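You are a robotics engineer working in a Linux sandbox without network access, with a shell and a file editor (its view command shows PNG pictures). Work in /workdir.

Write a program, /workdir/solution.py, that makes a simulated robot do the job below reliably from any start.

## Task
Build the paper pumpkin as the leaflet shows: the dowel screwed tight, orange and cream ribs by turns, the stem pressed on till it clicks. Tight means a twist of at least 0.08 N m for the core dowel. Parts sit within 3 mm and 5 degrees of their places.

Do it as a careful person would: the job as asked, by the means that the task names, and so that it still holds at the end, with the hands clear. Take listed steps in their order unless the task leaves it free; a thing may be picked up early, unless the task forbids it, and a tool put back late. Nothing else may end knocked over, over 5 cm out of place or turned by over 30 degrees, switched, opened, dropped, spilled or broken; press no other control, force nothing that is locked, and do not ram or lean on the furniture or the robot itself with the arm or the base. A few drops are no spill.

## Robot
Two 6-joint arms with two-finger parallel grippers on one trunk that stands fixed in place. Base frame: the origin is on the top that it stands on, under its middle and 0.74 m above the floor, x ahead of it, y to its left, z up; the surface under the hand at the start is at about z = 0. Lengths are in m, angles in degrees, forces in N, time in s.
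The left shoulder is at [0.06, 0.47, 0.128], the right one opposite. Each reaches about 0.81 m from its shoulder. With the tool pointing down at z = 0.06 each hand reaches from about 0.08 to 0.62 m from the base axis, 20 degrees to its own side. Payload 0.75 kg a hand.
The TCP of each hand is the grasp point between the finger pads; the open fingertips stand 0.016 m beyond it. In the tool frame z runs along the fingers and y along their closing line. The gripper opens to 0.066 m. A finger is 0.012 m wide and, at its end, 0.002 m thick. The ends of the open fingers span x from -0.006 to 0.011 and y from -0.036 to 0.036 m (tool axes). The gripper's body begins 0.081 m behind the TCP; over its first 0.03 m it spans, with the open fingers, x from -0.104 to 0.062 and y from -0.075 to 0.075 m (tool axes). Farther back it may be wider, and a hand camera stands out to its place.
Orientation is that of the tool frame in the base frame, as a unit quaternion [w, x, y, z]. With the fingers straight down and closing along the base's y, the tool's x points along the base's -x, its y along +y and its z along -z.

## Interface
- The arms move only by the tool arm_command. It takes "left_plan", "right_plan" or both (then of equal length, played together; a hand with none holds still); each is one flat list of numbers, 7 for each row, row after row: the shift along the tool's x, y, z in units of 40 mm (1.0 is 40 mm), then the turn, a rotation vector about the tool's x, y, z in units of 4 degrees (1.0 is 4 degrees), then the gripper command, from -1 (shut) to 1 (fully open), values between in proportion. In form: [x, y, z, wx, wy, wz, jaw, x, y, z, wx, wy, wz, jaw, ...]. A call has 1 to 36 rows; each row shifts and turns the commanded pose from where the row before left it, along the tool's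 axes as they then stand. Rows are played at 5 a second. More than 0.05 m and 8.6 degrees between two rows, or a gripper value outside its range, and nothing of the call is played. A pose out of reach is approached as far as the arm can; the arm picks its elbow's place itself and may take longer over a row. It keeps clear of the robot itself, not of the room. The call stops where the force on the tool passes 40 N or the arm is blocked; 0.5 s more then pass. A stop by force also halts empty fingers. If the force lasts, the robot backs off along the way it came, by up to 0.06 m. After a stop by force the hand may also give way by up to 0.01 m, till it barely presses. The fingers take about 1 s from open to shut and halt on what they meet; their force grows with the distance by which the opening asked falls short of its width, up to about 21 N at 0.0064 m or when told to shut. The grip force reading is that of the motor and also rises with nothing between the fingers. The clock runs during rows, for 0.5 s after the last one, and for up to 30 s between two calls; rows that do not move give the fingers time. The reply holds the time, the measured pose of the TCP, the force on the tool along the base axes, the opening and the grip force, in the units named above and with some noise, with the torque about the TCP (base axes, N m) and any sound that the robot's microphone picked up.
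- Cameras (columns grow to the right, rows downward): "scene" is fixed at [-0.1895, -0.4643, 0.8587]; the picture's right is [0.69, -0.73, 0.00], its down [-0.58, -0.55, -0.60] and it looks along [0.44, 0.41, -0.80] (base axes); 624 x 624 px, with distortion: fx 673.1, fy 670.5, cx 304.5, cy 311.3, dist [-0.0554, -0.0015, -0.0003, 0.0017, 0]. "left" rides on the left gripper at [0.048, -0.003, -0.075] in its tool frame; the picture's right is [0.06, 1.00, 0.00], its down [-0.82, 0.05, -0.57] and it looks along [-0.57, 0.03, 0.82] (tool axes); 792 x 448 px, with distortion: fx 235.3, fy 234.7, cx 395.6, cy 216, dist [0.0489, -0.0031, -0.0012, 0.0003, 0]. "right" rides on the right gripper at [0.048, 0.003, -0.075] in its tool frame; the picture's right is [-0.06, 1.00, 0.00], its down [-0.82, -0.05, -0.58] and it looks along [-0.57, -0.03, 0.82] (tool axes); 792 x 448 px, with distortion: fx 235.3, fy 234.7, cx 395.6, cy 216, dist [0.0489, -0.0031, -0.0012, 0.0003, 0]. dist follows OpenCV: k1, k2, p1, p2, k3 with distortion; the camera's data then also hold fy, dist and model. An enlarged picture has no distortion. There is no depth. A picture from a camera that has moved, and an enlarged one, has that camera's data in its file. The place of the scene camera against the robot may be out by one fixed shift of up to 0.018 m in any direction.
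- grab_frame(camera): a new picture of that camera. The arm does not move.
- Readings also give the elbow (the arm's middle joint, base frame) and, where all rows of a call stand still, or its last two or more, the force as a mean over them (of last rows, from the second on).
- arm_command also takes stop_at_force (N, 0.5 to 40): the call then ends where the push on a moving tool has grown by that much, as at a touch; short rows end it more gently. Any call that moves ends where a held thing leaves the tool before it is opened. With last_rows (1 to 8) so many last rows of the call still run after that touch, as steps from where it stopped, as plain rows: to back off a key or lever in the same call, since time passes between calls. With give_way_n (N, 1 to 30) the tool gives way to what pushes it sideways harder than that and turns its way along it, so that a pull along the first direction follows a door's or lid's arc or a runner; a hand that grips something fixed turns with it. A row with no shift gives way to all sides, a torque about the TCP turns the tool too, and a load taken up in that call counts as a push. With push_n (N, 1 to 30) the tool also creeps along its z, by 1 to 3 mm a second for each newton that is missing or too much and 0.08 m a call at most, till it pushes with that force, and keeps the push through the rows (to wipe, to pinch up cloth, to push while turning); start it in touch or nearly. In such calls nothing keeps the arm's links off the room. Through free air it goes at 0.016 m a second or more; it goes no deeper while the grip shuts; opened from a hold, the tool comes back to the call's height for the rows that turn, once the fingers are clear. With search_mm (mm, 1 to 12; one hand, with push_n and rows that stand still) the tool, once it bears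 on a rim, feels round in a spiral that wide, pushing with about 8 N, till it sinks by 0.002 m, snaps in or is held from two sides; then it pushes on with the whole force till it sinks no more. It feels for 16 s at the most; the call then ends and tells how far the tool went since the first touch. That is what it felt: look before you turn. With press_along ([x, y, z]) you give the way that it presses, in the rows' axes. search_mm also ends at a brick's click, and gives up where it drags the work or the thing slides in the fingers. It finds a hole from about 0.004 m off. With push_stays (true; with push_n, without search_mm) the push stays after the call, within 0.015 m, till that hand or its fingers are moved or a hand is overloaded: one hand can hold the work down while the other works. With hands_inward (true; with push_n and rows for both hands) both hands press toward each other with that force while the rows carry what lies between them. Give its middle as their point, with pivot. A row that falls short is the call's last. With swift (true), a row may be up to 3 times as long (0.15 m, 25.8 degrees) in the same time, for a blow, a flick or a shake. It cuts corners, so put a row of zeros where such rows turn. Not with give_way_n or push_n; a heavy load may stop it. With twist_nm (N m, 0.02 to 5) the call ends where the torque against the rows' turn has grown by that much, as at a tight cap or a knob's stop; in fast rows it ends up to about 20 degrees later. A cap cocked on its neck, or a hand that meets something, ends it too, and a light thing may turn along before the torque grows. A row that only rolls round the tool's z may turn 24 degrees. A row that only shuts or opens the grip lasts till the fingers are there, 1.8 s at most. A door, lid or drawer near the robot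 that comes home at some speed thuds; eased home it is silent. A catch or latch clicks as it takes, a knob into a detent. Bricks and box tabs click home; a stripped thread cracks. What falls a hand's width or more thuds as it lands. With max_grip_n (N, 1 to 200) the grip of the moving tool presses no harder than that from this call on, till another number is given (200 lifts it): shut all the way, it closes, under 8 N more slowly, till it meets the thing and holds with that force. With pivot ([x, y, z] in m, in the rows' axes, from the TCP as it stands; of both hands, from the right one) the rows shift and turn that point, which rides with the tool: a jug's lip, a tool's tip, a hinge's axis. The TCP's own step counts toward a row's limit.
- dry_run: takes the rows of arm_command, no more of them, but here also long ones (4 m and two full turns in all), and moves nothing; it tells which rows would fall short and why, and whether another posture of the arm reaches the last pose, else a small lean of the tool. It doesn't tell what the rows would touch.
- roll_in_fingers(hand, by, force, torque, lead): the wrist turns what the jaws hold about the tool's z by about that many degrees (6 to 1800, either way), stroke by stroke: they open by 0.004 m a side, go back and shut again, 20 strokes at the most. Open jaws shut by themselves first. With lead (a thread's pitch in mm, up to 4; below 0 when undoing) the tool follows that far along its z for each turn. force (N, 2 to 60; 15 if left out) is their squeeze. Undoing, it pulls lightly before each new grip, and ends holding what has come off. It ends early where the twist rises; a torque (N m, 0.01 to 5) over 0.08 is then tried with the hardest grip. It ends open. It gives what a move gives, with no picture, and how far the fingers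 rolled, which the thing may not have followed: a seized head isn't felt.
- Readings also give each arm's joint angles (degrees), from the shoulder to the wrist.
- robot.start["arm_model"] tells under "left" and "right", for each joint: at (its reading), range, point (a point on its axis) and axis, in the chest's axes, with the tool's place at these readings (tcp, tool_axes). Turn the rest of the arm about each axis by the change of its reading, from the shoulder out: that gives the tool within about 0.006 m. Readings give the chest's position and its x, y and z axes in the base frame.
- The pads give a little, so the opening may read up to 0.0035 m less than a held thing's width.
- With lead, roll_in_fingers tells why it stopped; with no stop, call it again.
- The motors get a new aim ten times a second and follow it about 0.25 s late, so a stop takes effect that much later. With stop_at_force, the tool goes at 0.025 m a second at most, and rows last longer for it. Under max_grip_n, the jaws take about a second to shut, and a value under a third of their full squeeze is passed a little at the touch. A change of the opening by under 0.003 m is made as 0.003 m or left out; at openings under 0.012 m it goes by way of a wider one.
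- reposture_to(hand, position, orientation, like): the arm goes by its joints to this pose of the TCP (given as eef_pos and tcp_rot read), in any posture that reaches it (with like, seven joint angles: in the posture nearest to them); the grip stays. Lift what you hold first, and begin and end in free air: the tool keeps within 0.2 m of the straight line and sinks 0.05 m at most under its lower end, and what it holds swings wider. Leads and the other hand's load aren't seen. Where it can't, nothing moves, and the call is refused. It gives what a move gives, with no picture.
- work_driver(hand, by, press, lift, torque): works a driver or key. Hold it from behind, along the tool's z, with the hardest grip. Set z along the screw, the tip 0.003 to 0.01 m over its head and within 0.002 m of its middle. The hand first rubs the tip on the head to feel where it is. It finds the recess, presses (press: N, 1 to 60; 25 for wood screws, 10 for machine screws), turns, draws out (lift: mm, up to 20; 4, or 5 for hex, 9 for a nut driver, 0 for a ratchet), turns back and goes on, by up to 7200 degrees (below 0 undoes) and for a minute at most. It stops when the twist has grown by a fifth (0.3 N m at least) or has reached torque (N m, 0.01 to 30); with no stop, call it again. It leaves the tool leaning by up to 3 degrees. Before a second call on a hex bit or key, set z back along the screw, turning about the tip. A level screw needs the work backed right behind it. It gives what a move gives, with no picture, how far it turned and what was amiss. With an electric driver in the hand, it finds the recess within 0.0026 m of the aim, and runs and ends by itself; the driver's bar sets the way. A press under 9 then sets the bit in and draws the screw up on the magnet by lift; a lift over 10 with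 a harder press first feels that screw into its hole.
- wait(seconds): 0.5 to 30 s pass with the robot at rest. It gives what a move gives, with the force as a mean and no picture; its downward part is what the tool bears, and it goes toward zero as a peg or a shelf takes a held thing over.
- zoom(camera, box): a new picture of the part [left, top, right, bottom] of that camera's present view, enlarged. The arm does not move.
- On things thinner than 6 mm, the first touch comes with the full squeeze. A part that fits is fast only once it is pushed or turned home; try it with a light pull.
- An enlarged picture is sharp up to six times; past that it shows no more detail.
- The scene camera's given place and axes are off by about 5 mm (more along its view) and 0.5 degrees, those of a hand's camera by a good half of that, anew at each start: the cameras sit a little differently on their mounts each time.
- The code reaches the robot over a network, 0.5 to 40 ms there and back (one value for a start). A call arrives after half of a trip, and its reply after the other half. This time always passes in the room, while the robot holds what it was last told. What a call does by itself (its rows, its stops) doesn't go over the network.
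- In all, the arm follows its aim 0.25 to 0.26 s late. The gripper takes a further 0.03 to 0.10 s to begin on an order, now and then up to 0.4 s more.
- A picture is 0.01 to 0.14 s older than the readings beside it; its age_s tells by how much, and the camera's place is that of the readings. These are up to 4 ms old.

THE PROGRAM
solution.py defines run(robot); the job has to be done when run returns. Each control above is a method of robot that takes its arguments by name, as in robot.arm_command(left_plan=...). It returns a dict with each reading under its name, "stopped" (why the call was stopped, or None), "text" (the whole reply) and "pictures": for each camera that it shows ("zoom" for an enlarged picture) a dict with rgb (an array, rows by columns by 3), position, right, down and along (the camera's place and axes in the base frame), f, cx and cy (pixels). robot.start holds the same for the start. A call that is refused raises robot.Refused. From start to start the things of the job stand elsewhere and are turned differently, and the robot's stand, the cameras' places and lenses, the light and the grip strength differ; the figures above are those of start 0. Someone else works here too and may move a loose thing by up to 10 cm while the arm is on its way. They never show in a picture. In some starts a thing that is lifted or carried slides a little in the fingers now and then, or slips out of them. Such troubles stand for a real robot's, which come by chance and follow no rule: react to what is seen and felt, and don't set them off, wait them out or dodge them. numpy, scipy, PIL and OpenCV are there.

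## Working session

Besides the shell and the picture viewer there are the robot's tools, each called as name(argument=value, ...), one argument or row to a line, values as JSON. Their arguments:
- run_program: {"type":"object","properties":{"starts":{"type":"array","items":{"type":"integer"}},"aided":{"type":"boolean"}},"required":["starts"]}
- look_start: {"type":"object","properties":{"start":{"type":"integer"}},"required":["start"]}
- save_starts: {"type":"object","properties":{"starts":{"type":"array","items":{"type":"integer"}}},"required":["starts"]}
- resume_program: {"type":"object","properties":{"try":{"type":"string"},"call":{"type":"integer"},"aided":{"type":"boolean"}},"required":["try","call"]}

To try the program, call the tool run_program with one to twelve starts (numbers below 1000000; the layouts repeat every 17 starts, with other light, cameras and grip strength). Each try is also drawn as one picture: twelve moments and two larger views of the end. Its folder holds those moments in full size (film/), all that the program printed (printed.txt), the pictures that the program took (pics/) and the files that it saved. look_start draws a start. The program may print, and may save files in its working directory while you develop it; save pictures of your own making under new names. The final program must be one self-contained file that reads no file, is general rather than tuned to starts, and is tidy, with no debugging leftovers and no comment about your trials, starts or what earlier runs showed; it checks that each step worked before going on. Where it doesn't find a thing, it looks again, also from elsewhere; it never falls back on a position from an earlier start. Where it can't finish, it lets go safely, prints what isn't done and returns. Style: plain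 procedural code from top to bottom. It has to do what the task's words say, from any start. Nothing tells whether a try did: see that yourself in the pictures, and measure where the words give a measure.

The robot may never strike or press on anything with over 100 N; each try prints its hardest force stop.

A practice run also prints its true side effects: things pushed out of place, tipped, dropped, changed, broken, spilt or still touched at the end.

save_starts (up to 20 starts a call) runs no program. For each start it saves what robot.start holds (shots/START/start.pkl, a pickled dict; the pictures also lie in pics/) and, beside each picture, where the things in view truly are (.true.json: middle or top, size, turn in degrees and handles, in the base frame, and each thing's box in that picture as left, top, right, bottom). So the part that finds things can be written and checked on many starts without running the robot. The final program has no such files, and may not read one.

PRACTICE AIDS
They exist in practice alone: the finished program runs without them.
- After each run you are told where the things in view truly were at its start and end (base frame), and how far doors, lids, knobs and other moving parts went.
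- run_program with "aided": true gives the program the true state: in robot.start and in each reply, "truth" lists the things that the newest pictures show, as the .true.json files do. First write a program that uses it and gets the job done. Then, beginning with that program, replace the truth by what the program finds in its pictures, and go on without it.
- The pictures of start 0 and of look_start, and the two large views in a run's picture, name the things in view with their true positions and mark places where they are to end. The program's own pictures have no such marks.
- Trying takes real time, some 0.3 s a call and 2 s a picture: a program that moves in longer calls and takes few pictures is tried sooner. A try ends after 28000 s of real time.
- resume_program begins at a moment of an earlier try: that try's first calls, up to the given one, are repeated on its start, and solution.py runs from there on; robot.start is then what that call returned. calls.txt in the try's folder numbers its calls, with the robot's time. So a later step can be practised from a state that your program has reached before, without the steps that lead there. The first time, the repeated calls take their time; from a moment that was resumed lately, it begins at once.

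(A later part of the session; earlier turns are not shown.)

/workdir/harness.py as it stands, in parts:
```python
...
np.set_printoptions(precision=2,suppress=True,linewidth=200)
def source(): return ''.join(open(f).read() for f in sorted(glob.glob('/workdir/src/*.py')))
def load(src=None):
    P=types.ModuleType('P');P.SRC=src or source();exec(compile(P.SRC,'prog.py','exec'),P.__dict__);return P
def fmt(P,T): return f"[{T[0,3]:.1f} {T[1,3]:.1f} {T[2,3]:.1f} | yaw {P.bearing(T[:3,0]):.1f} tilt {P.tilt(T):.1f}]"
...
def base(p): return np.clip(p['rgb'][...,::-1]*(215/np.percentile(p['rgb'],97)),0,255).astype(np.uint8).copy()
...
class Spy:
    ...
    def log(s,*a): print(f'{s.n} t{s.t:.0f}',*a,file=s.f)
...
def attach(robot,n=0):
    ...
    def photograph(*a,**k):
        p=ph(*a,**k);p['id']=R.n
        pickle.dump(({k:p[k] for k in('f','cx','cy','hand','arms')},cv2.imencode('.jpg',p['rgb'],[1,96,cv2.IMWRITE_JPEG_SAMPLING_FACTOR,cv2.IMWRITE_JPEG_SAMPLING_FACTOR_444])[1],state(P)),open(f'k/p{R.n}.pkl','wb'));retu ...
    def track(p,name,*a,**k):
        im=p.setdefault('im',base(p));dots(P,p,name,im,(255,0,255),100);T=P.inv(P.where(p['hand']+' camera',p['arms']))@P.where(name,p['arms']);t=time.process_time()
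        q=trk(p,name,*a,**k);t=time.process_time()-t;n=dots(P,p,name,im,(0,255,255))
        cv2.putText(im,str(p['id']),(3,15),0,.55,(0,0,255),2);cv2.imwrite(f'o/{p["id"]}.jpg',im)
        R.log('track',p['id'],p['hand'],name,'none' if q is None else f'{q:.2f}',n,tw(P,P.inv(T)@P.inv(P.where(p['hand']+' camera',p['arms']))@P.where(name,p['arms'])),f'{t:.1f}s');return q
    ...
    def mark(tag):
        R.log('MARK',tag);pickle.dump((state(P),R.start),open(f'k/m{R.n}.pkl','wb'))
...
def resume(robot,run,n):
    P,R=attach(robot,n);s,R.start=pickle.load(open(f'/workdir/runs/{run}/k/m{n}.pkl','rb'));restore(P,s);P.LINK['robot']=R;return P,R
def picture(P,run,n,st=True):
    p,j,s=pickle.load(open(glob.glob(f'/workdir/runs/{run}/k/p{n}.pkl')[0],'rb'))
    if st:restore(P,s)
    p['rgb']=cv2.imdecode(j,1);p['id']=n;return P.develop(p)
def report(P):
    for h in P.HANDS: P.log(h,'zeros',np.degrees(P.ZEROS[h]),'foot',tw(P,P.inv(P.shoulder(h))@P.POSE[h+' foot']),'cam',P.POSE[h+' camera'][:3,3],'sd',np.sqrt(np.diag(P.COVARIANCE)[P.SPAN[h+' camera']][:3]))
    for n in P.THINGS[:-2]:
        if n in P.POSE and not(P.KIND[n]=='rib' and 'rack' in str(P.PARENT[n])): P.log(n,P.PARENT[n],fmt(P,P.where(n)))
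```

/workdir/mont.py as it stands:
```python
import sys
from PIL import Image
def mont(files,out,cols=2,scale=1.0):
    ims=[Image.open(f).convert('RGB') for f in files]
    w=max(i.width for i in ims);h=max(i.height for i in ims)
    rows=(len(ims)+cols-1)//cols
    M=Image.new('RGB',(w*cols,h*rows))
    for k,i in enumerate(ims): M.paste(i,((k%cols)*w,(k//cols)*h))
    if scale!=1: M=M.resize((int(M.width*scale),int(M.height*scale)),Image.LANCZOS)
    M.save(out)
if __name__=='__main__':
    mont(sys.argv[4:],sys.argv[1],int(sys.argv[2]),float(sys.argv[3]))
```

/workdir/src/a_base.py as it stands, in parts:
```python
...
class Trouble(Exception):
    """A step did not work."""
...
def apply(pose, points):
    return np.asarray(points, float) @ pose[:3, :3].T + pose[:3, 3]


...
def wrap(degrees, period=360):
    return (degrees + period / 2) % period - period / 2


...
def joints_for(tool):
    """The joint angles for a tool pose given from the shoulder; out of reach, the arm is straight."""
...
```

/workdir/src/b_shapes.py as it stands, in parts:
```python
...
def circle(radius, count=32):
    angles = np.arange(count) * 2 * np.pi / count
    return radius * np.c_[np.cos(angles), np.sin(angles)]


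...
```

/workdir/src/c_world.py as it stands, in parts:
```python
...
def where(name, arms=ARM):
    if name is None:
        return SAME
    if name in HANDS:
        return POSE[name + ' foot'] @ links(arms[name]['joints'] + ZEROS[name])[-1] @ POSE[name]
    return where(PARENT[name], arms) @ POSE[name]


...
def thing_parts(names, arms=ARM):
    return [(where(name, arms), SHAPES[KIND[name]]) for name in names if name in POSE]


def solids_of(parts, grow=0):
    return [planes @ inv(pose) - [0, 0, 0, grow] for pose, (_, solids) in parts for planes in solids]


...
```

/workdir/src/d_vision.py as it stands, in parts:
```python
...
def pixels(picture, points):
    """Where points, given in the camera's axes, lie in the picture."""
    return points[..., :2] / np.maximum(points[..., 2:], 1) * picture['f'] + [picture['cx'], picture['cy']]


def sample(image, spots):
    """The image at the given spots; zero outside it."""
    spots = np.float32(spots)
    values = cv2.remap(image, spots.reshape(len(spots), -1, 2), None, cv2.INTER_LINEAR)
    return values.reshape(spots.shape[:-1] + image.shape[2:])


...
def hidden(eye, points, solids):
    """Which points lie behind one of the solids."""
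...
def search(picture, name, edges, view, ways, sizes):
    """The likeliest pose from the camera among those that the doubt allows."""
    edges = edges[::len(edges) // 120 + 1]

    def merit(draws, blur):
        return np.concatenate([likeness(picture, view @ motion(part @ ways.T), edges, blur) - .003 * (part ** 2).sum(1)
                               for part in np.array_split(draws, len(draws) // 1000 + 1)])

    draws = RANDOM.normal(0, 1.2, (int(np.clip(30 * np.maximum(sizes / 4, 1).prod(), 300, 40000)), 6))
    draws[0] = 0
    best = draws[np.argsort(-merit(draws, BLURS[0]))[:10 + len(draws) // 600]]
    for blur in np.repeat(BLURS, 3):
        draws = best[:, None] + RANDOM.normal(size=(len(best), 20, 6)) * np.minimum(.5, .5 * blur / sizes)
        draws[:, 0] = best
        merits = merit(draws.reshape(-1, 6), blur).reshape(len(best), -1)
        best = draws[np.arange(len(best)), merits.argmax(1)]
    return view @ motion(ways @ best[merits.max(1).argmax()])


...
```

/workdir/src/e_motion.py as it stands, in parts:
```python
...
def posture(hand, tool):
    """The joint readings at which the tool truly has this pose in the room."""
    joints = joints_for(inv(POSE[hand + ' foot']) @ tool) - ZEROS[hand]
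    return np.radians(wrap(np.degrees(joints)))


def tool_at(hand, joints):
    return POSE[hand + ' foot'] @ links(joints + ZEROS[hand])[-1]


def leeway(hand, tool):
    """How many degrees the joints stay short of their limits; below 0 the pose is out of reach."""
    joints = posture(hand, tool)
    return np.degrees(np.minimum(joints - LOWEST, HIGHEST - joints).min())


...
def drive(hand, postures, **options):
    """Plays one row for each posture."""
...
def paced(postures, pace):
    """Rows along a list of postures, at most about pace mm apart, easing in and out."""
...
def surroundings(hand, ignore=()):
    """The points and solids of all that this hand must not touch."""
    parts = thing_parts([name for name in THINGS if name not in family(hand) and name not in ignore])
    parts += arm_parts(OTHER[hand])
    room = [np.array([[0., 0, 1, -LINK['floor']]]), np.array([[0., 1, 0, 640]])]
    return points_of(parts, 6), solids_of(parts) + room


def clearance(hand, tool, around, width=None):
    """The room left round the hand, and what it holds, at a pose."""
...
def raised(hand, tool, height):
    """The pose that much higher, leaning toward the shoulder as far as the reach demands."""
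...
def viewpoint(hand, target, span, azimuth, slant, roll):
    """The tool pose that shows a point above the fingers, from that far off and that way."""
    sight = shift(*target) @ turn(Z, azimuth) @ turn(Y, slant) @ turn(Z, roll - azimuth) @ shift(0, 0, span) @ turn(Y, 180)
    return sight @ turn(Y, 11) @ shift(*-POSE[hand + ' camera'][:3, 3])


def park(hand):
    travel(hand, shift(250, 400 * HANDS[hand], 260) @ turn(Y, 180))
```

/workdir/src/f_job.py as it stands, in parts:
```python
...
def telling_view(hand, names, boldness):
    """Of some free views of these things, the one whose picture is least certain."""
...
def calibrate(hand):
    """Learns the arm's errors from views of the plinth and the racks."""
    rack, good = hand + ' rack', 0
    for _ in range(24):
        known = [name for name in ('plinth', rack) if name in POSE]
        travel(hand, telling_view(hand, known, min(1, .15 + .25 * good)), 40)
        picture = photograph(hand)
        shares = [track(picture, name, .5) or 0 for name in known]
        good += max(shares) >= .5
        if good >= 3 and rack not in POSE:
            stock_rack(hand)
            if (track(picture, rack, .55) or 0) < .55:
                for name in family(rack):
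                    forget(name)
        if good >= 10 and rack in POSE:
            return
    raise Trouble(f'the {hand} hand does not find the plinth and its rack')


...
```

```bash
cd /workdir; cat runs/011*/log.txt; tail -5 runs/011*/calls.txt | cut -c1-200
```

```text
3 t4 track 3 left plinth 0.40 310 [-0.  0. -0. -0. -0. -0.] 0.1s
5 t6 track 5 left plinth 0.89 310 [-44.48 -54.59   8.93  -4.24   1.78 -13.59] 0.1s
7 t9 track 7 left plinth 0.90 375 [ 0.01 -3.81  8.16 -1.04 -1.36 -0.4 ] 0.1s
9 t12 track 9 left plinth 0.89 300 [-4.2  -0.16 -1.05 -0.15  0.02  0.03] 0.1s
9 t12 track 9 left left rack 0.95 376 [-13.02 -12.27   3.49   0.1    0.6    2.42] 0.1s
11 t15 track 11 left plinth 0.85 310 [ 2.22 -0.99  1.73 -0.23 -0.4  -0.2 ] 0.1s
11 t15 track 11 left left rack 0.96 330 [ 0.04 -0.02  0.8  -0.01  0.15  0.01] 0.1s
13 t22 track 13 left plinth 0.78 148 [-1.13  0.54 -2.7   0.27 -0.04  0.04] 0.0s
13 t22 track 13 left left rack 0.81 344 [-0.68 -0.31 -0.43 -0.29 -0.18  0.04] 0.1s
15 t26 track 15 left plinth none 0 [ 0.  0. -0.  0.  0.  0.] 0.0s
15 t26 track 15 left left rack 0.85 344 [-1.01  0.29 -0.8   0.13  0.16  0.05] 0.0s
17 t29 track 17 left plinth 0.90 298 [-0.1  -0.48  0.21 -0.08  0.   -0.03] 0.0s
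17 t29 track 17 left left rack 0.93 356 [-0.11 -0.18  0.18  0.02  0.03  0.02] 0.0s
19 t33 track 19 left plinth none 0 [-0.  0. -0.  0.  0.  0.] 0.0s
19 t33 track 19 left left rack 0.90 323 [-0.08  0.55  0.53  0.11  0.02 -0.09] 0.0s
21 t36 track 21 left plinth 0.90 324 [-0.46  0.27 -0.09  0.03  0.04 -0.05] 0.1s
21 t36 track 21 left left rack 0.81 346 [-0.09  0.2   0.26  0.02  0.03 -0.03] 0.1s
23 t40 track 23 left plinth 0.91 328 [-0.03 -0.22 -0.07 -0.03  0.   -0.03] 0.0s
23 t40 track 23 left left rack 0.87 314 [ 0.22  0.45 -0.12 -0.1  -0.02 -0.08] 0.1s
26 t47 track 26 right plinth 0.88 332 [-48.35   1.06   5.66   2.12   8.02  -4.94] 0.1s
28 t50 track 28 right plinth 0.89 311 [ 5.82 -5.37 -1.03  0.15 -0.51 -0.87] 0.1s
30 t54 track 30 right plinth 0.90 367 [ 1.62  3.09  1.04  0.59 -0.96 -0.4 ] 0.1s
30 t54 track 30 right right rack 0.93 310 [  0.58 -16.92   0.29   0.25   0.09   0.39] 0.2s
32 t58 track 32 right plinth 0.67 58 [-2.56 -1.17 -2.14 -0.36  0.1   0.03] 0.0s
32 t58 track 32 right right rack 0.73 330 [-0.4  -0.43 -1.74 -0.1   0.33 -0.16] 0.0s
34 t63 track 34 right plinth 0.86 400 [ 0.84  0.34  1.06  0.18  0.06 -0.09] 0.0s
34 t63 track 34 right right rack 0.88 343 [ 0.05  0.28  0.05 -0.04  0.05  0.06] 0.0s
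36 t68 track 36 right plinth 0.80 101 [-0.13 -1.65 -1.92 -0.25 -0.04  0.1 ] 0.0s
36 t68 track 36 right right rack 0.67 338 [-0.07 -0.13 -0.11  0.08  0.04  0.03] 0.1s
36 t68 left zeros [-0.81  0.08 -0.24  2.89  1.72  1.39] foot [ 1.28 -1.08 -1.15  0.16 -0.12 -0.03] cam [ 50.1   -5.05 -79.06] sd [0.37 0.27 0.37]
36 t68 right zeros [ 2.55  0.71 -0.14 -7.17  0.38 -2.5 ] foot [ 0.94  2.54  1.32 -0.31 -0.62  0.1 ] cam [ 48.59   5.22 -72.78] sd [0.48 0.43 0.45]
36 t68 plinth None [297.6 -71.5 -0.0 | yaw -15.2 tilt 0.0]
36 t68 left rack None [319.9 211.3 0.0 | yaw -89.8 tilt 0.0]
36 t68 right rack None [321.9 -300.0 0.0 | yaw -89.7 tilt 0.0]
36 t68 dowel left rack [364.7 271.4 4.0 | yaw -89.8 tilt 0.0]
32 58.0 s zoom
33 62.8 s arm_command
34 62.8 s zoom
35 67.8 s arm_command
36 67.8 s zoom
```

```bash
cd /workdir; O=runs/011_start2/o; rm -f v/a.png; python3 mont.py v/a.png 2 1 $O/3.jpg $O/9.jpg $O/30.jpg $O/36.jpg; wc -l src/*.py; cat > t1.py <<'E'
from harness import *
P=load();p=picture(P,'011_start2',36)
for n in('plinth','right rack'):P.track(p,n)
T=P.telling_view('right',['plinth','right rack'],1);print(fmt(P,T),fmt(P,P.where('right')),np.degrees(P.posture('right',T)),np.degrees(P.ARM['right']['joints']))
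a=P.surroundings('right')
for E in(T,P.where('right')):print([round(P.clearance('right',P.raised('right',E,h),a)) for h in range(0,300,30)])
t=time.time()
print([round(P.clearance('right',P.tool_at('right',q),a)) for q in np.linspace(P.ARM['right']['joints'],P.posture('right',T),20)],time.time()-t)
E
python3 t1.py
```

```text
  106 src/a_base.py
  102 src/b_shapes.py
  102 src/c_world.py
  222 src/d_vision.py
  140 src/e_motion.py
   76 src/f_job.py
  748 total
[225.7 -435.5 261.6 | yaw 7.8 tilt 140.4] [404.0 -406.8 257.8 | yaw -130.0 tilt 150.9] [-40.67 -49.04 130.69  46.93  96.   134.71] [ -4.16   9.82  76.81  29.26 112.97 -44.8 ]
[53, 53, 53, 53, 53, 53, 53, 50, 35, 35]
[49, 52, 60, 60, 60, 60, 60, 60, 60, 60]
[49, 60, 60, 60, 60, 60, 49, 40, 29, 15, 5, 1, 2, 2, 4, 12, 25, 37, 44, 53] 0.025935888290405273
```

View /workdir/v/a.png

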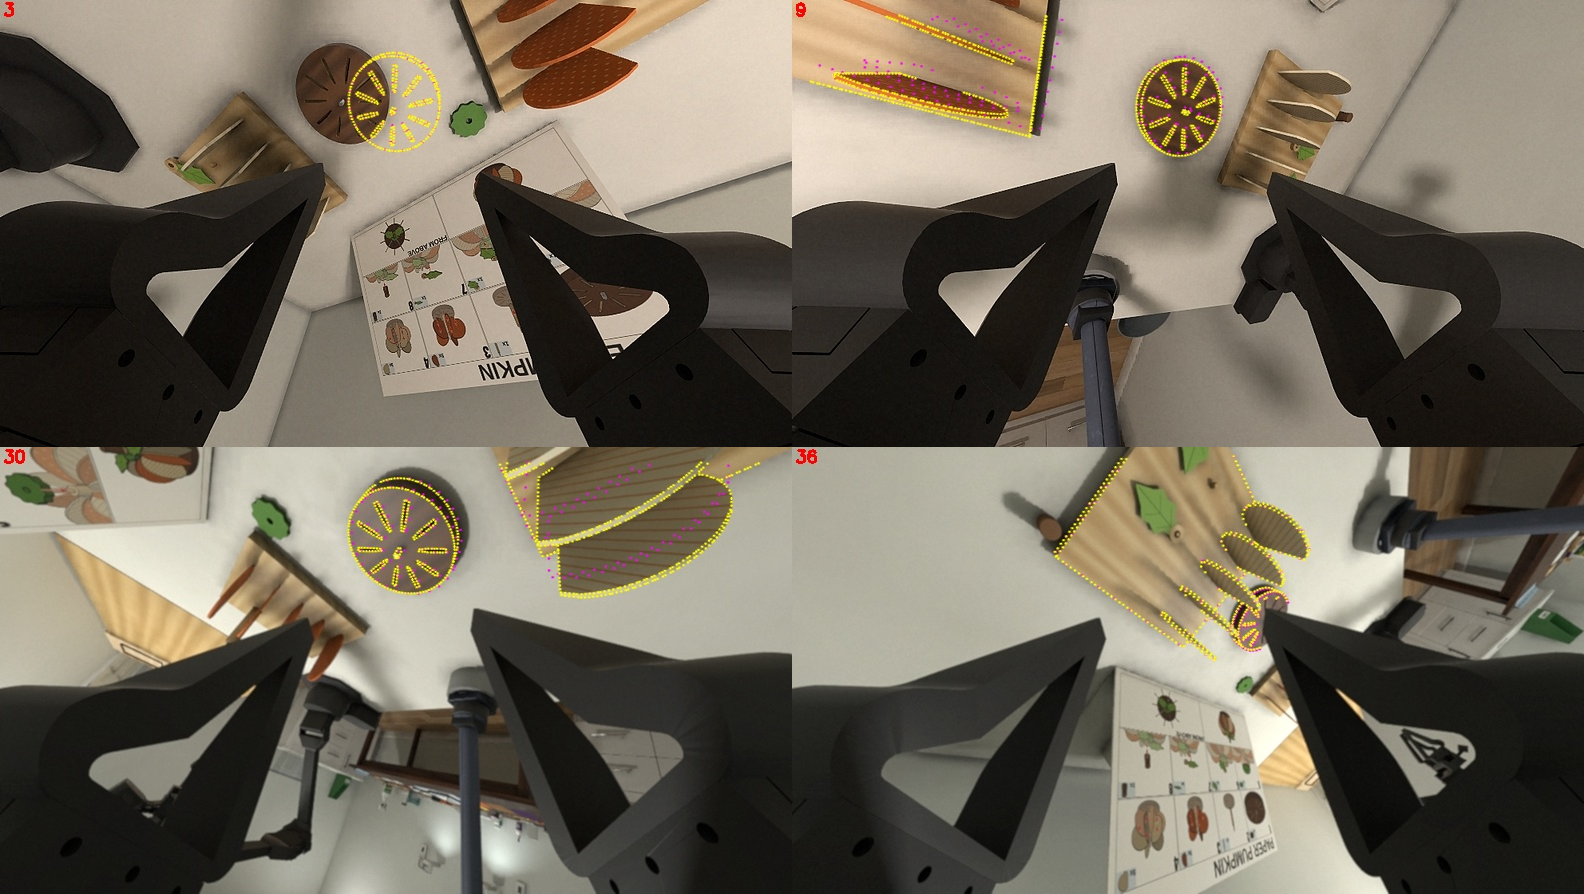

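```bash
cd /workdir; cat > ed.py <<'E'
import glob,re
def sub(a,b):
    fs=[f for f in glob.glob('/workdir/src/*.py') if a in open(f).read()]
    assert len(fs)==1 and open(fs[0]).read().count(a)==1,(len(fs),a)
    s=open(fs[0]).read();open(fs[0],'w').write(s.replace(a,b))
def fn(text,after=None):
    """replace top-level functions by name, or add them after another one"""
    for t in re.split(r'\n\n\n(?=def )',text.strip('\n')):
        name=re.match(r'def (\w+)',t)[1]
        for key in(name,after):
            pat=re.compile(r'^def %s\(.*?(?=\n\n\n|\n*\Z)'%key,re.S|re.M)
            fs=[f for f in glob.glob('/workdir/src/*.py') if pat.search(open(f).read())]
            if fs:
                s=open(fs[0]).read();open(fs[0],'w').write(pat.sub(lambda m:t if key==name else m[0]+'\n\n\n'+t,s,1));break
        else: raise Exception('where to put '+name)
        after=name
def rm(name):
    pat=re.compile(r'^def %s\(.*?(\n\n\n|\Z)'%name,re.S|re.M)
    for f in glob.glob('/workdir/src/*.py'): s=open(f).read();open(f,'w').write(pat.sub('',s,1))
E
python3 - <<'E'
from ed import *
sub("int(np.clip(30 * np.maximum(sizes / 4, 1).prod(), 300, 40000))","int(np.clip(150 * np.maximum(sizes / 3, 1).prod(), 300, 80000))")
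fn('''
def room_along(hand, postures, around):
    """The least clearance on the way through these postures."""
    room = 60
    for start, end in zip(postures, postures[1:]):
        way = np.linspace(start, end, 3 + int(np.max(abs(end - start) * [25, 25, 20, 15, 15, 6])))
        for joints in way[RANDOM.permutation(len(way))]:
            room = min(room, clearance(hand, tool_at(hand, joints), around))
            if room < 8:
                return room
    return room


def travel(hand, tool, pace=30):
    """Goes to a pose through free air: up as far as needed, across (if need be by a detour), and down."""
    around, here = surroundings(hand), where(hand)
    best = -np.inf, None
    for attempt in range(160):
        level = min(here[2, 3], tool[2, 3]) + 20 * (attempt % 16)
        up, down = ([posture(hand, raised(hand, end, height)) for height in np.linspace(0, max(level - end[2, 3], 0), 6)]
                    for end in (here, tool))
        detour = RANDOM.normal(0, (.1, .06, .06, .05, .05, 0)) * np.sqrt(attempt // 16)
        middle = np.clip((up[-1] + down[-1]) / 2 + detour, LOWEST, HIGHEST)
        room = room_along(hand, [up[-1], middle, down[-1]], around)
        if room > best[0] + 2:
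            best = room, up[1:] + [middle] + down[::-1]
        if room > 22:
            break
    if best[0] < 8:
        raise Trouble(f'the {hand} hand has no free way')
    postures = paced([joints_for(ARM[hand]['aim'])] + best[1], pace)
    drive(hand, postures + postures[-1:])
''')
sub("track(picture, name, .5) or 0","track(picture, name, .62) or 0");sub("max(shares) >= .5","max(shares) >= .62");sub("(track(picture, rack, .55) or 0) < .55","(track(picture, rack, .7) or 0) < .7")
E
cat > solution.py <<'E'
import sys;sys.path.insert(0,'/workdir')
from harness import *
def run(robot):
    P,R=attach(robot)
    TR={}
    try:
        P.run(R);P.mark('cal');report(P)
        P.LINK['floor']=0
        tr=list(robot.start['truth'])
        for t in tr:
            if 'rib' in t['name']:continue
            c=np.array(t['centre'])*1000;h='left' if c[1]>0 else 'right';s=max(t['size'])*560
            P.log(t)
            if np.linalg.norm(P.where(P.OTHER[h])[:2,3]-[250,400*P.HANDS[P.OTHER[h]]])>30:P.park(P.OTHER[h])
            a=P.surroundings(h);done=[]
            for sl in(0,45,45,62):
                best=[]
                for az in range(0,360,20):
                  for ro in range(0,360,40):
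                    T=P.viewpoint(h,c,125+s,az,sl,ro)
                    if P.leeway(h,T)>3 and P.clearance(h,T,a)>24 and not P.hidden((T@P.POSE[h+' camera'])[:3,3],c[None]+[0,0,5],P.solids_of(P.thing_parts([n for n in P.THINGS[1:-2] if n!='dowel'])))[0]:
                        best.append((min([abs(P.wrap(az-d)) for d in done]+[90])-10*abs(P.posture(h,T)-P.ARM[h]['joints']).max(),az,T))
                if not best:continue
                _,az,T=max(best,key=lambda x:x[0])
                if sl:done.append(az)
                P.travel(h,T);p=P.photograph(h)
                for n in P.THINGS[:3]:P.track(p,n,.6)
                p=P.photograph(h,c+np.r_[np.eye(3),-np.eye(3)]*s*[1,1,max(.3,t['size'][2]/max(t['size']))],3);P.log('CLOSE',t['name'],p['id'],sl,az)
        P.mark('end')
    finally: report(P)
E
```

```text
Traceback (most recent call last):
  File "<stdin>", line 3, in <module>
  File "/workdir/ed.py", line 15, in fn
    else: raise Exception('where to put '+name)
          ^^^^^^^^^^^^^^^^^^^^^^^^^^^^^^^^^^^^^
Exception: where to put room_along
```

run_program(
  starts=[0,12],
  aided=true,
)

```text
start 0: the program ran to its end; ended at 212 s after 120 calls; force stops 0; side effects: none; picture: runs/012_start0/film.png
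truly, at the start (base frame, m): pumpkin plinth middle [0.384, -0.026, 0.016], turned -70.0 degrees; orange pumpkin rib middle [0.274, 0.162, 0.062], turned -89.0 degrees; cream pumpkin rib middle [0.317, -0.248, 0.062], turned -90.0 degrees; orange pumpkin rib middle [0.317, 0.163, 0.062], turned -89.0 degrees; cream pumpkin rib middle [0.36, -0.248, 0.062], turned -90.0 degrees; orange pumpkin rib middle [0.36, 0.164, 0.062], turned -89.0 degrees; cream pumpkin rib middle [0.403, -0.248, 0.062], turned -90.0 degrees; orange pumpkin rib middle [0.403, 0.165, 0.062], turned -89.0 degrees; cream pumpkin rib middle [0.446, -0.248, 0.062], turned -90.0 degrees; orange pumpkin rib middle [0.446, 0.166, 0.062], turned -89.0 degrees; cream pumpkin rib middle [0.489, -0.249, 0.062], turned -90.0 degrees; pumpkin crown middle [0.229, 0.055, 0.004], turned -142.0 degrees; pumpkin leaf middle [0.216, -0.343, 0.002], turned -9.0 degrees; pumpkin leaf middle [0.402, -0.353, 0.022], turned -90.0 degrees; core dowel middle [0.402, 0.277, 0.07], turned 91.0 degrees; pumpkin stem middle [0.495, -0.436, 0.01], turned 177.0 degrees
truly, at the end (base frame, m): pumpkin plinth middle [0.384, -0.026, 0.016], turned -70.0 degrees; orange pumpkin rib middle [0.274, 0.162, 0.062], turned -89.0 degrees; cream pumpkin rib middle [0.317, -0.248, 0.062], turned -90.0 degrees; orange pumpkin rib middle [0.317, 0.163, 0.062], turned -89.0 degrees; cream pumpkin rib middle [0.36, -0.248, 0.062], turned -90.0 degrees; orange pumpkin rib middle [0.36, 0.164, 0.062], turned -89.0 degrees; cream pumpkin rib middle [0.403, -0.248, 0.062], turned -90.0 degrees; orange pumpkin rib middle [0.403, 0.165, 0.062], turned -89.0 degrees; cream pumpkin rib middle [0.446, -0.248, 0.062], turned -90.0 degrees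; orange pumpkin rib middle [0.446, 0.166, 0.062], turned -89.0 degrees; cream pumpkin rib middle [0.489, -0.249, 0.062], turned -90.0 degrees; pumpkin crown middle [0.183, 0.118, 0.004], turned -142.0 degrees; pumpkin leaf middle [0.216, -0.343, 0.002], turned -9.0 degrees; pumpkin leaf middle [0.402, -0.353, 0.022], turned -90.0 degrees; core dowel middle [0.402, 0.277, 0.07], turned 91.0 degrees; pumpkin stem middle [0.495, -0.436, 0.01], turned 177.0 degrees

start 12: the program ran to its end; ended at 197 s after 125 calls; force stops 0; side effects: none; picture: runs/012_start12/film.png
truly, at the start (base frame, m): pumpkin plinth middle [0.292, -0.06, 0.016], turned -73.0 degrees; orange pumpkin rib middle [0.214, 0.174, 0.062], turned -106.0 degrees; cream pumpkin rib middle [0.238, -0.245, 0.062], turned -98.0 degrees; orange pumpkin rib middle [0.255, 0.162, 0.062], turned -106.0 degrees; cream pumpkin rib middle [0.28, -0.251, 0.062], turned -98.0 degrees; orange pumpkin rib middle [0.296, 0.151, 0.062], turned -106.0 degrees; cream pumpkin rib middle [0.323, -0.257, 0.062], turned -98.0 degrees; orange pumpkin rib middle [0.338, 0.139, 0.062], turned -106.0 degrees; cream pumpkin rib middle [0.365, -0.263, 0.062], turned -98.0 degrees; orange pumpkin rib middle [0.379, 0.128, 0.062], turned -106.0 degrees; cream pumpkin rib middle [0.408, -0.269, 0.062], turned -98.0 degrees; pumpkin crown middle [0.273, 0.066, 0.004], turned -160.0 degrees; pumpkin leaf middle [0.171, -0.334, 0.002], turned 114.0 degrees; pumpkin leaf middle [0.308, -0.361, 0.022], turned -98.0 degrees; core dowel middle [0.37, 0.247, 0.07], turned 74.0 degrees; pumpkin stem middle [0.383, -0.341, 0.035], turned -119.0 degrees
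truly, at the end (base frame, m): pumpkin plinth middle [0.292, -0.06, 0.016], turned -73.0 degrees; orange pumpkin rib middle [0.214, 0.174, 0.062], turned -106.0 degrees; cream pumpkin rib middle [0.238, -0.245, 0.062], turned -98.0 degrees; orange pumpkin rib middle [0.255, 0.162, 0.062], turned -106.0 degrees; cream pumpkin rib middle [0.28, -0.251, 0.062], turned -98.0 degrees; orange pumpkin rib middle [0.296, 0.151, 0.062], turned -106.0 degrees; cream pumpkin rib middle [0.323, -0.257, 0.062], turned -98.0 degrees; orange pumpkin rib middle [0.338, 0.139, 0.062], turned -106.0 degrees; cream pumpkin rib middle [0.365, -0.263, 0.062], turned -98.0 degrees; orange pumpkin rib middle [0.379, 0.128, 0.062], turned -106.0 degrees; cream pumpkin rib middle [0.408, -0.269, 0.062], turned -98.0 degrees; pumpkin crown middle [0.273, 0.066, 0.004], turned -160.0 degrees; pumpkin leaf middle [0.171, -0.334, 0.002], turned 114.0 degrees; pumpkin leaf middle [0.308, -0.361, 0.022], turned -98.0 degrees; core dowel middle [0.37, 0.247, 0.07], turned 74.0 degrees; pumpkin stem middle [0.383, -0.341, 0.035], turned -119.0 degrees
```

```bash
cd /workdir; for d in runs/012*; do grep -v track $d/log.txt | cut -c1-190; done
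```

```text
43 t88 MARK cal
43 t88 left zeros [ 1.16 -0.41 -0.2  -3.13  0.9  -2.06] foot [ 0.13  1.41 -0.62 -0.34  0.39  0.05] cam [ 41.43  -1.08 -69.42] sd [0.32 0.3  0.37]
43 t88 right zeros [ 0.27 -0.15  0.2   0.04 -1.87 -2.94] foot [-2.87 -3.61  0.13  0.17  0.16  0.01] cam [ 49.27   4.72 -74.78] sd [0.36 0.27 0.38]
43 t88 plinth None [384.5 -27.2 -0.0 | yaw 1.8 tilt 0.0]
43 t88 left rack None [358.0 215.7 0.0 | yaw -88.4 tilt 0.0]
43 t88 right rack None [361.5 -301.4 0.0 | yaw -90.0 tilt 0.0]
43 t88 dowel left rack [401.3 276.9 4.0 | yaw -88.4 tilt 0.0]
43 t88 {'name': 'pumpkin plinth', 'centre': [0.384, -0.026, 0.016], 'size': [0.124, 0.124, 0.032], 'yaw': -70.0, 'tilt': 0, 'foot_top_z': [0.0, 0.032]}
46 t91 CLOSE pumpkin plinth 46 0 0
49 t95 CLOSE pumpkin plinth 49 45 180
52 t100 CLOSE pumpkin plinth 52 45 280
55 t104 CLOSE pumpkin plinth 55 62 220
55 t104 {'name': 'pumpkin crown', 'centre': [0.229, 0.055, 0.004], 'size': [0.049, 0.049, 0.008], 'yaw': -142.0, 'tilt': 0, 'foot_top_z': [0.0, 0.008]}
59 t113 CLOSE pumpkin crown 59 0 0
62 t116 CLOSE pumpkin crown 62 45 220
65 t121 CLOSE pumpkin crown 65 45 120
68 t125 CLOSE pumpkin crown 68 62 160
68 t125 {'name': 'pumpkin leaf', 'centre': [0.216, -0.343, 0.002], 'size': [0.077, 0.04, 0.008], 'yaw': -9.0, 'tilt': 5, 'foot_top_z': [-0.005, 0.01]}
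72 t133 CLOSE pumpkin leaf 72 0 0
75 t136 CLOSE pumpkin leaf 75 45 160
77 t146 TEXT arm_command right hand out of reach, approached as far as the arm can: row 1 (row 1: the arm would meet the robot's body; short by 0.012 m and 0.0 degrees)
79 t146 CLOSE pumpkin leaf 79 45 280
82 t152 CLOSE pumpkin leaf 82 62 120
82 t152 {'name': 'pumpkin leaf', 'centre': [0.402, -0.353, 0.022], 'size': [0.077, 0.04, 0.008], 'yaw': -90.0, 'tilt': 0, 'foot_top_z': [0.018, 0.026]}
85 t158 CLOSE pumpkin leaf 85 0 0
88 t162 CLOSE pumpkin leaf 88 45 320
91 t168 CLOSE pumpkin leaf 91 45 160
94 t173 CLOSE pumpkin leaf 94 62 240
94 t173 {'name': 'core dowel', 'centre': [0.402, 0.277, 0.07], 'size': [0.018, 0.018, 0.132], 'yaw': 91.0, 'tilt': 0, 'foot_top_z': [0.004, 0.136]}
98 t180 CLOSE core dowel 98 0 240
101 t183 CLOSE core dowel 101 45 40
104 t188 CLOSE core dowel 104 45 260
107 t193 CLOSE core dowel 107 62 160
107 t193 {'name': 'pumpkin stem', 'centre': [0.495, -0.436, 0.01], 'size': [0.02, 0.02, 0.034], 'yaw': 177.0, 'tilt': 92, 'foot_top_z': [-0.004, 0.024]}
111 t201 CLOSE pumpkin stem 111 0 0
114 t204 CLOSE pumpkin stem 114 45 140
117 t210 CLOSE pumpkin stem 117 45 340
118 t211 TEXT arm_command right hand out of reach, approached as far as the arm can: row 2 (row 2: joint 5 at its end (1 is at the shoulder); short by 0.027 m and 1.0 degrees)
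120 t211 CLOSE pumpkin stem 120 62 200
120 t211 MARK end
120 t211 left zeros [ 0.9  -0.32 -0.27 -3.12  0.92 -2.05] foot [ 3.44  1.18 -0.72 -0.31  0.34  0.04] cam [ 41.39  -1.22 -69.41] sd [0.28 0.15 0.14]
120 t211 right zeros [ 0.07 -0.29  0.16  0.04 -1.83 -2.94] foot [-3.18 -3.6   0.24  0.02  0.26  0.  ] cam [ 49.41   4.81 -74.84] sd [0.32 0.17 0.15]
120 t211 plinth None [385.8 -28.7 -0.0 | yaw 1.6 tilt 0.0]
120 t211 left rack None [360.2 214.2 0.0 | yaw -88.7 tilt 0.0]
120 t211 right rack None [361.8 -302.6 0.0 | yaw -90.3 tilt 0.0]
120 t211 dowel left rack [403.8 275.2 4.0 | yaw -88.7 tilt 0.0]
45 t94 MARK cal
45 t94 left zeros [-0.17 -0.36  0.11  0.83  2.    1.1 ] foot [-1.42 -1.14 -0.35  0.12  0.25 -0.01] cam [ 49.88  -5.7  -79.9 ] sd [0.38 0.32 0.32]
45 t94 right zeros [ 1.59 -0.39  0.18 -4.32  1.62 -2.73] foot [ 1.19  0.41  0.94 -0.76  0.02  0.06] cam [ 47.31   4.71 -75.59] sd [0.37 0.28 0.43]
45 t94 plinth None [284.9 -61.8 -0.0 | yaw -1.5 tilt 0.0]
45 t94 left rack None [344.0 189.1 0.0 | yaw -105.4 tilt 0.0]
45 t94 right rack None [308.9 -309.8 0.0 | yaw -98.0 tilt 0.0]
45 t94 dowel left rack [403.3 235.0 4.0 | yaw -105.4 tilt 0.0]
45 t94 {'name': 'pumpkin plinth', 'centre': [0.292, -0.06, 0.016], 'size': [0.124, 0.124, 0.032], 'yaw': -73.0, 'tilt': 0, 'foot_top_z': [0.0, 0.032]}
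48 t98 CLOSE pumpkin plinth 48 0 0
51 t100 CLOSE pumpkin plinth 51 45 140
54 t104 CLOSE pumpkin plinth 54 45 240
57 t108 CLOSE pumpkin plinth 57 62 200
57 t108 {'name': 'pumpkin crown', 'centre': [0.273, 0.066, 0.004], 'size': [0.049, 0.049, 0.008], 'yaw': -160.0, 'tilt': 0, 'foot_top_z': [0.0, 0.008]}
61 t117 CLOSE pumpkin crown 61 0 300
64 t120 CLOSE pumpkin crown 64 45 160
67 t126 CLOSE pumpkin crown 67 45 260
70 t128 CLOSE pumpkin crown 70 62 220
70 t128 {'name': 'pumpkin leaf', 'centre': [0.171, -0.334, 0.002], 'size': [0.077, 0.04, 0.008], 'yaw': 114.0, 'tilt': 5, 'foot_top_z': [-0.005, 0.01]}
74 t136 CLOSE pumpkin leaf 74 0 0
77 t140 CLOSE pumpkin leaf 77 45 120
80 t147 CLOSE pumpkin leaf 80 45 340
81 t151 TEXT arm_command right hand out of reach, approached as far as the arm can: row 13 (row 13: the arm would meet the robot's body; short by 0.002 m and 4.0 degrees)
83 t151 CLOSE pumpkin leaf 83 62 180
83 t151 {'name': 'pumpkin leaf', 'centre': [0.308, -0.361, 0.022], 'size': [0.077, 0.04, 0.008], 'yaw': -98.0, 'tilt': 0, 'foot_top_z': [0.018, 0.026]}
84 t153 TEXT arm_command right hand out of reach, approached as far as the arm can: row 3 (row 3: the arm would meet the robot's body; short by 0.003 m and 4.0 degrees)
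86 t153 CLOSE pumpkin leaf 86 0 0
87 t154 TEXT arm_command right hand out of reach, approached as far as the arm can: row 1 (row 1: the arm would meet the robot's body; short by 0.014 m and 3.0 degrees)
89 t154 CLOSE pumpkin leaf 89 45 0
90 t155 TEXT arm_command right hand out of reach, approached as far as the arm can: row 1 (row 1: the arm would meet the robot's body; short by 0.015 m and 2.0 degrees)
92 t155 CLOSE pumpkin leaf 92 45 160
93 t157 TEXT arm_command right hand out of reach, approached as far as the arm can: row 1 (row 1: the arm would meet the robot's body; short by 0.007 m and 4.0 degrees)
94 t157 TEXT arm_command right hand out of reach, approached as far as the arm can: row 1 (row 1: the arm would meet the robot's body; short by 0.012 m and 7.0 degrees)
96 t157 CLOSE pumpkin leaf 96 62 240
96 t157 {'name': 'core dowel', 'centre': [0.37, 0.247, 0.07], 'size': [0.018, 0.018, 0.132], 'yaw': 74.0, 'tilt': 0, 'foot_top_z': [0.004, 0.136]}
97 t158 TEXT arm_command right hand out of reach, approached as far as the arm can: row 1 (row 1: the arm would meet the robot's body; short by 0.006 m and 4.0 degrees)
101 t164 CLOSE core dowel 101 0 0
104 t168 CLOSE core dowel 104 45 40
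107 t173 CLOSE core dowel 107 45 260
110 t178 CLOSE core dowel 110 62 160
110 t178 {'name': 'pumpkin stem', 'centre': [0.383, -0.341, 0.035], 'size': [0.02, 0.02, 0.034], 'yaw': -119.0, 'tilt': 0, 'foot_top_z': [0.018, 0.052]}
114 t186 CLOSE pumpkin stem 114 0 0
117 t190 CLOSE pumpkin stem 117 45 320
118 t194 TEXT arm_command right hand out of reach, approached as far as the arm can: row 12 (row 12: joint 6 at its end (1 is at the shoulder); short by 0.004 m and 4.0 degrees)
120 t194 CLOSE pumpkin stem 120 45 240
121 t195 TEXT arm_command right hand out of reach, approached as far as the arm can: row 1 (row 1: joint 6 at its end (1 is at the shoulder); short by 0.01 m and 2.0 degrees)
122 t196 TEXT arm_command right hand out of reach, approached as far as the arm can: row 1 (row 1: the arm would meet the robot's body; short by 0.001 m and 6.0 degrees)
123 t197 TEXT arm_command right hand out of reach, approached as far as the arm can: row 1 (row 1: the arm would meet the robot's body; short by 0.001 m and 5.0 degrees)
125 t197 CLOSE pumpkin stem 125 62 280
125 t197 MARK end
125 t197 left zeros [-0.16 -0.24 -0.08  0.81  2.13  1.05] foot [-1.57  1.06 -0.9   0.22  0.16 -0.01] cam [ 49.92  -5.92 -80.3 ] sd [0.33 0.2  0.17]
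125 t197 right zeros [ 1.44 -0.17  0.02 -4.37  1.75 -2.93] foot [ 0.59  3.86  0.1  -0.53  0.07  0.06] cam [ 47.83   5.04 -75.61] sd [0.31 0.13 0.11]
125 t197 plinth None [285.3 -59.4 -0.0 | yaw -1.5 tilt 0.0]
125 t197 left rack None [344.1 191.4 0.0 | yaw -105.3 tilt 0.0]
125 t197 right rack None [309.4 -307.5 0.0 | yaw -97.9 tilt 0.0]
125 t197 dowel left rack [403.4 237.3 4.0 | yaw -105.3 tilt 0.0]
```

```bash
cd /workdir; cat > show.py <<'E'
# show.py run cols scale ids... (raw pictures; id with suffix o = overlay)
from harness import *
run,cols,sc=sys.argv[1],int(sys.argv[2]),float(sys.argv[3]);ims=[]
for a in sys.argv[4:]:
    if '_' in a: run=a;continue
    d=glob.glob(f'runs/{run}')[0]
    if a.endswith('o') and os.path.exists(f'{d}/o/{a[:-1]}.jpg'): im=cv2.imread(f'{d}/o/{a[:-1]}.jpg')
    else: a=a.rstrip('o');im=base({'rgb':cv2.imdecode(pickle.load(open(f'{d}/k/p{a}.pkl','rb'))[1],1)});cv2.putText(im,a,(3,15),0,.55,(0,0,255),2)
    im=cv2.copyMakeBorder(im,0,9,0,9,0)[:448,:792]
    ims.append(cv2.resize(im,None,fx=sc,fy=sc,interpolation=cv2.INTER_AREA))
while len(ims)%cols:ims.append(ims[0]*0)
if os.path.exists('v/a.png'):os.remove('v/a.png')
cv2.imwrite('v/a.png',np.vstack([np.hstack(ims[i:i+cols]) for i in range(0,len(ims),cols)]))
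E
python3 show.py 012_start0 3 .66 46 49 55 59 62 68 72 75 82 85 88 91 101 107 111 114 117 120
```

```text
(no output)
```

View /workdir/v/a.png

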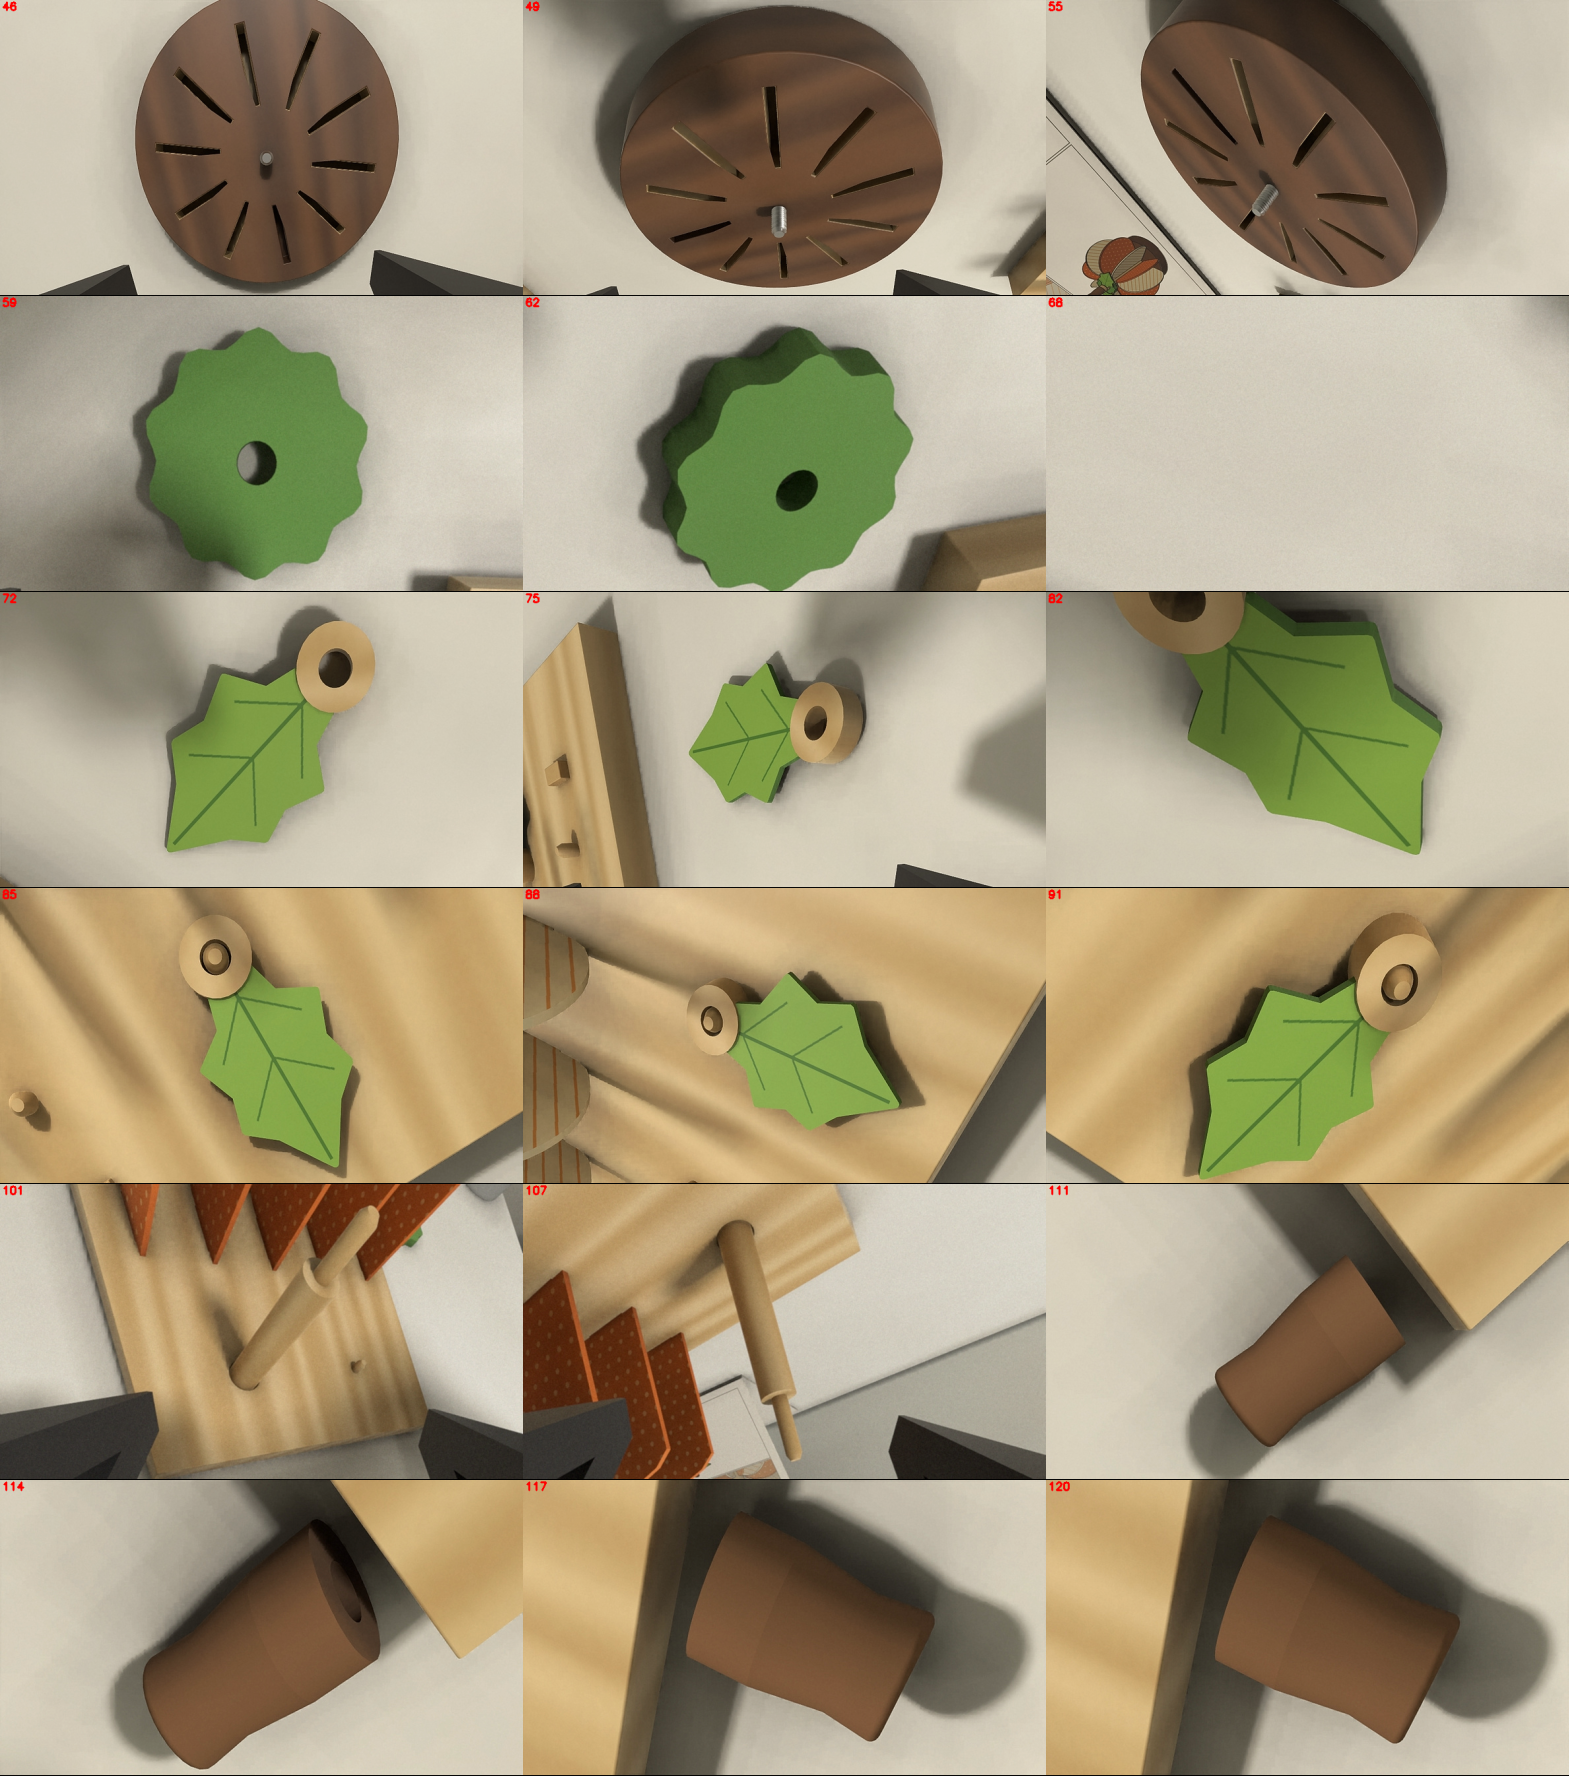

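```bash
cd /workdir; cat > t1.py <<'E'
from harness import *
P=load()
def rect(n,F,w,h,s,run='012_start0'):
    p=picture(P,run,n);F=F() if callable(F) else F
    j,i=np.meshgrid(np.arange(int(w*s)),np.arange(int(h*s)));X=np.dstack([j/s-w/2,h/2-i/s,0*i])
    im=P.sample(base(p),P.pixels(p,P.apply(P.inv(P.where(p['hand']+' camera'))@F,X)))
    for x in range(-100,101,5):
        for y in range(-100,101,5): cv2.circle(im,(int((x+w/2)*s),int((h/2-y)*s)),1+(x%10==0 and y%10==0)+2*(x==y==0),(255,0,0),-1)
    return im
S,T,Z=P.shift,P.turn,P.Z
a=np.hstack([rect(59,S(230,53,8)@T(Z,-142),56,56,10),rect(85,S(402,-354,23.5)@T(Z,-90),94,56,10)])
b=np.hstack([rect(111,S(495,-437,9.5)@T(Z,177),56,56,10),rect(91,S(402,-354,23.5)@T(Z,-90),94,56,10)])
c=np.hstack([rect(46,lambda:P.where('plinth')@T(Z,a)@S(30,0,20),75,16,10) for a in(0,72)])
d=np.hstack([rect(46,lambda:P.where('plinth')@T(Z,a)@S(30,0,20),75,16,10) for a in(180,252)])
cv2.imwrite('v/a.png',np.vstack([a,b,c,d]))
E
rm v/a.png; python3 t1.py
```

```text
(no output)
```

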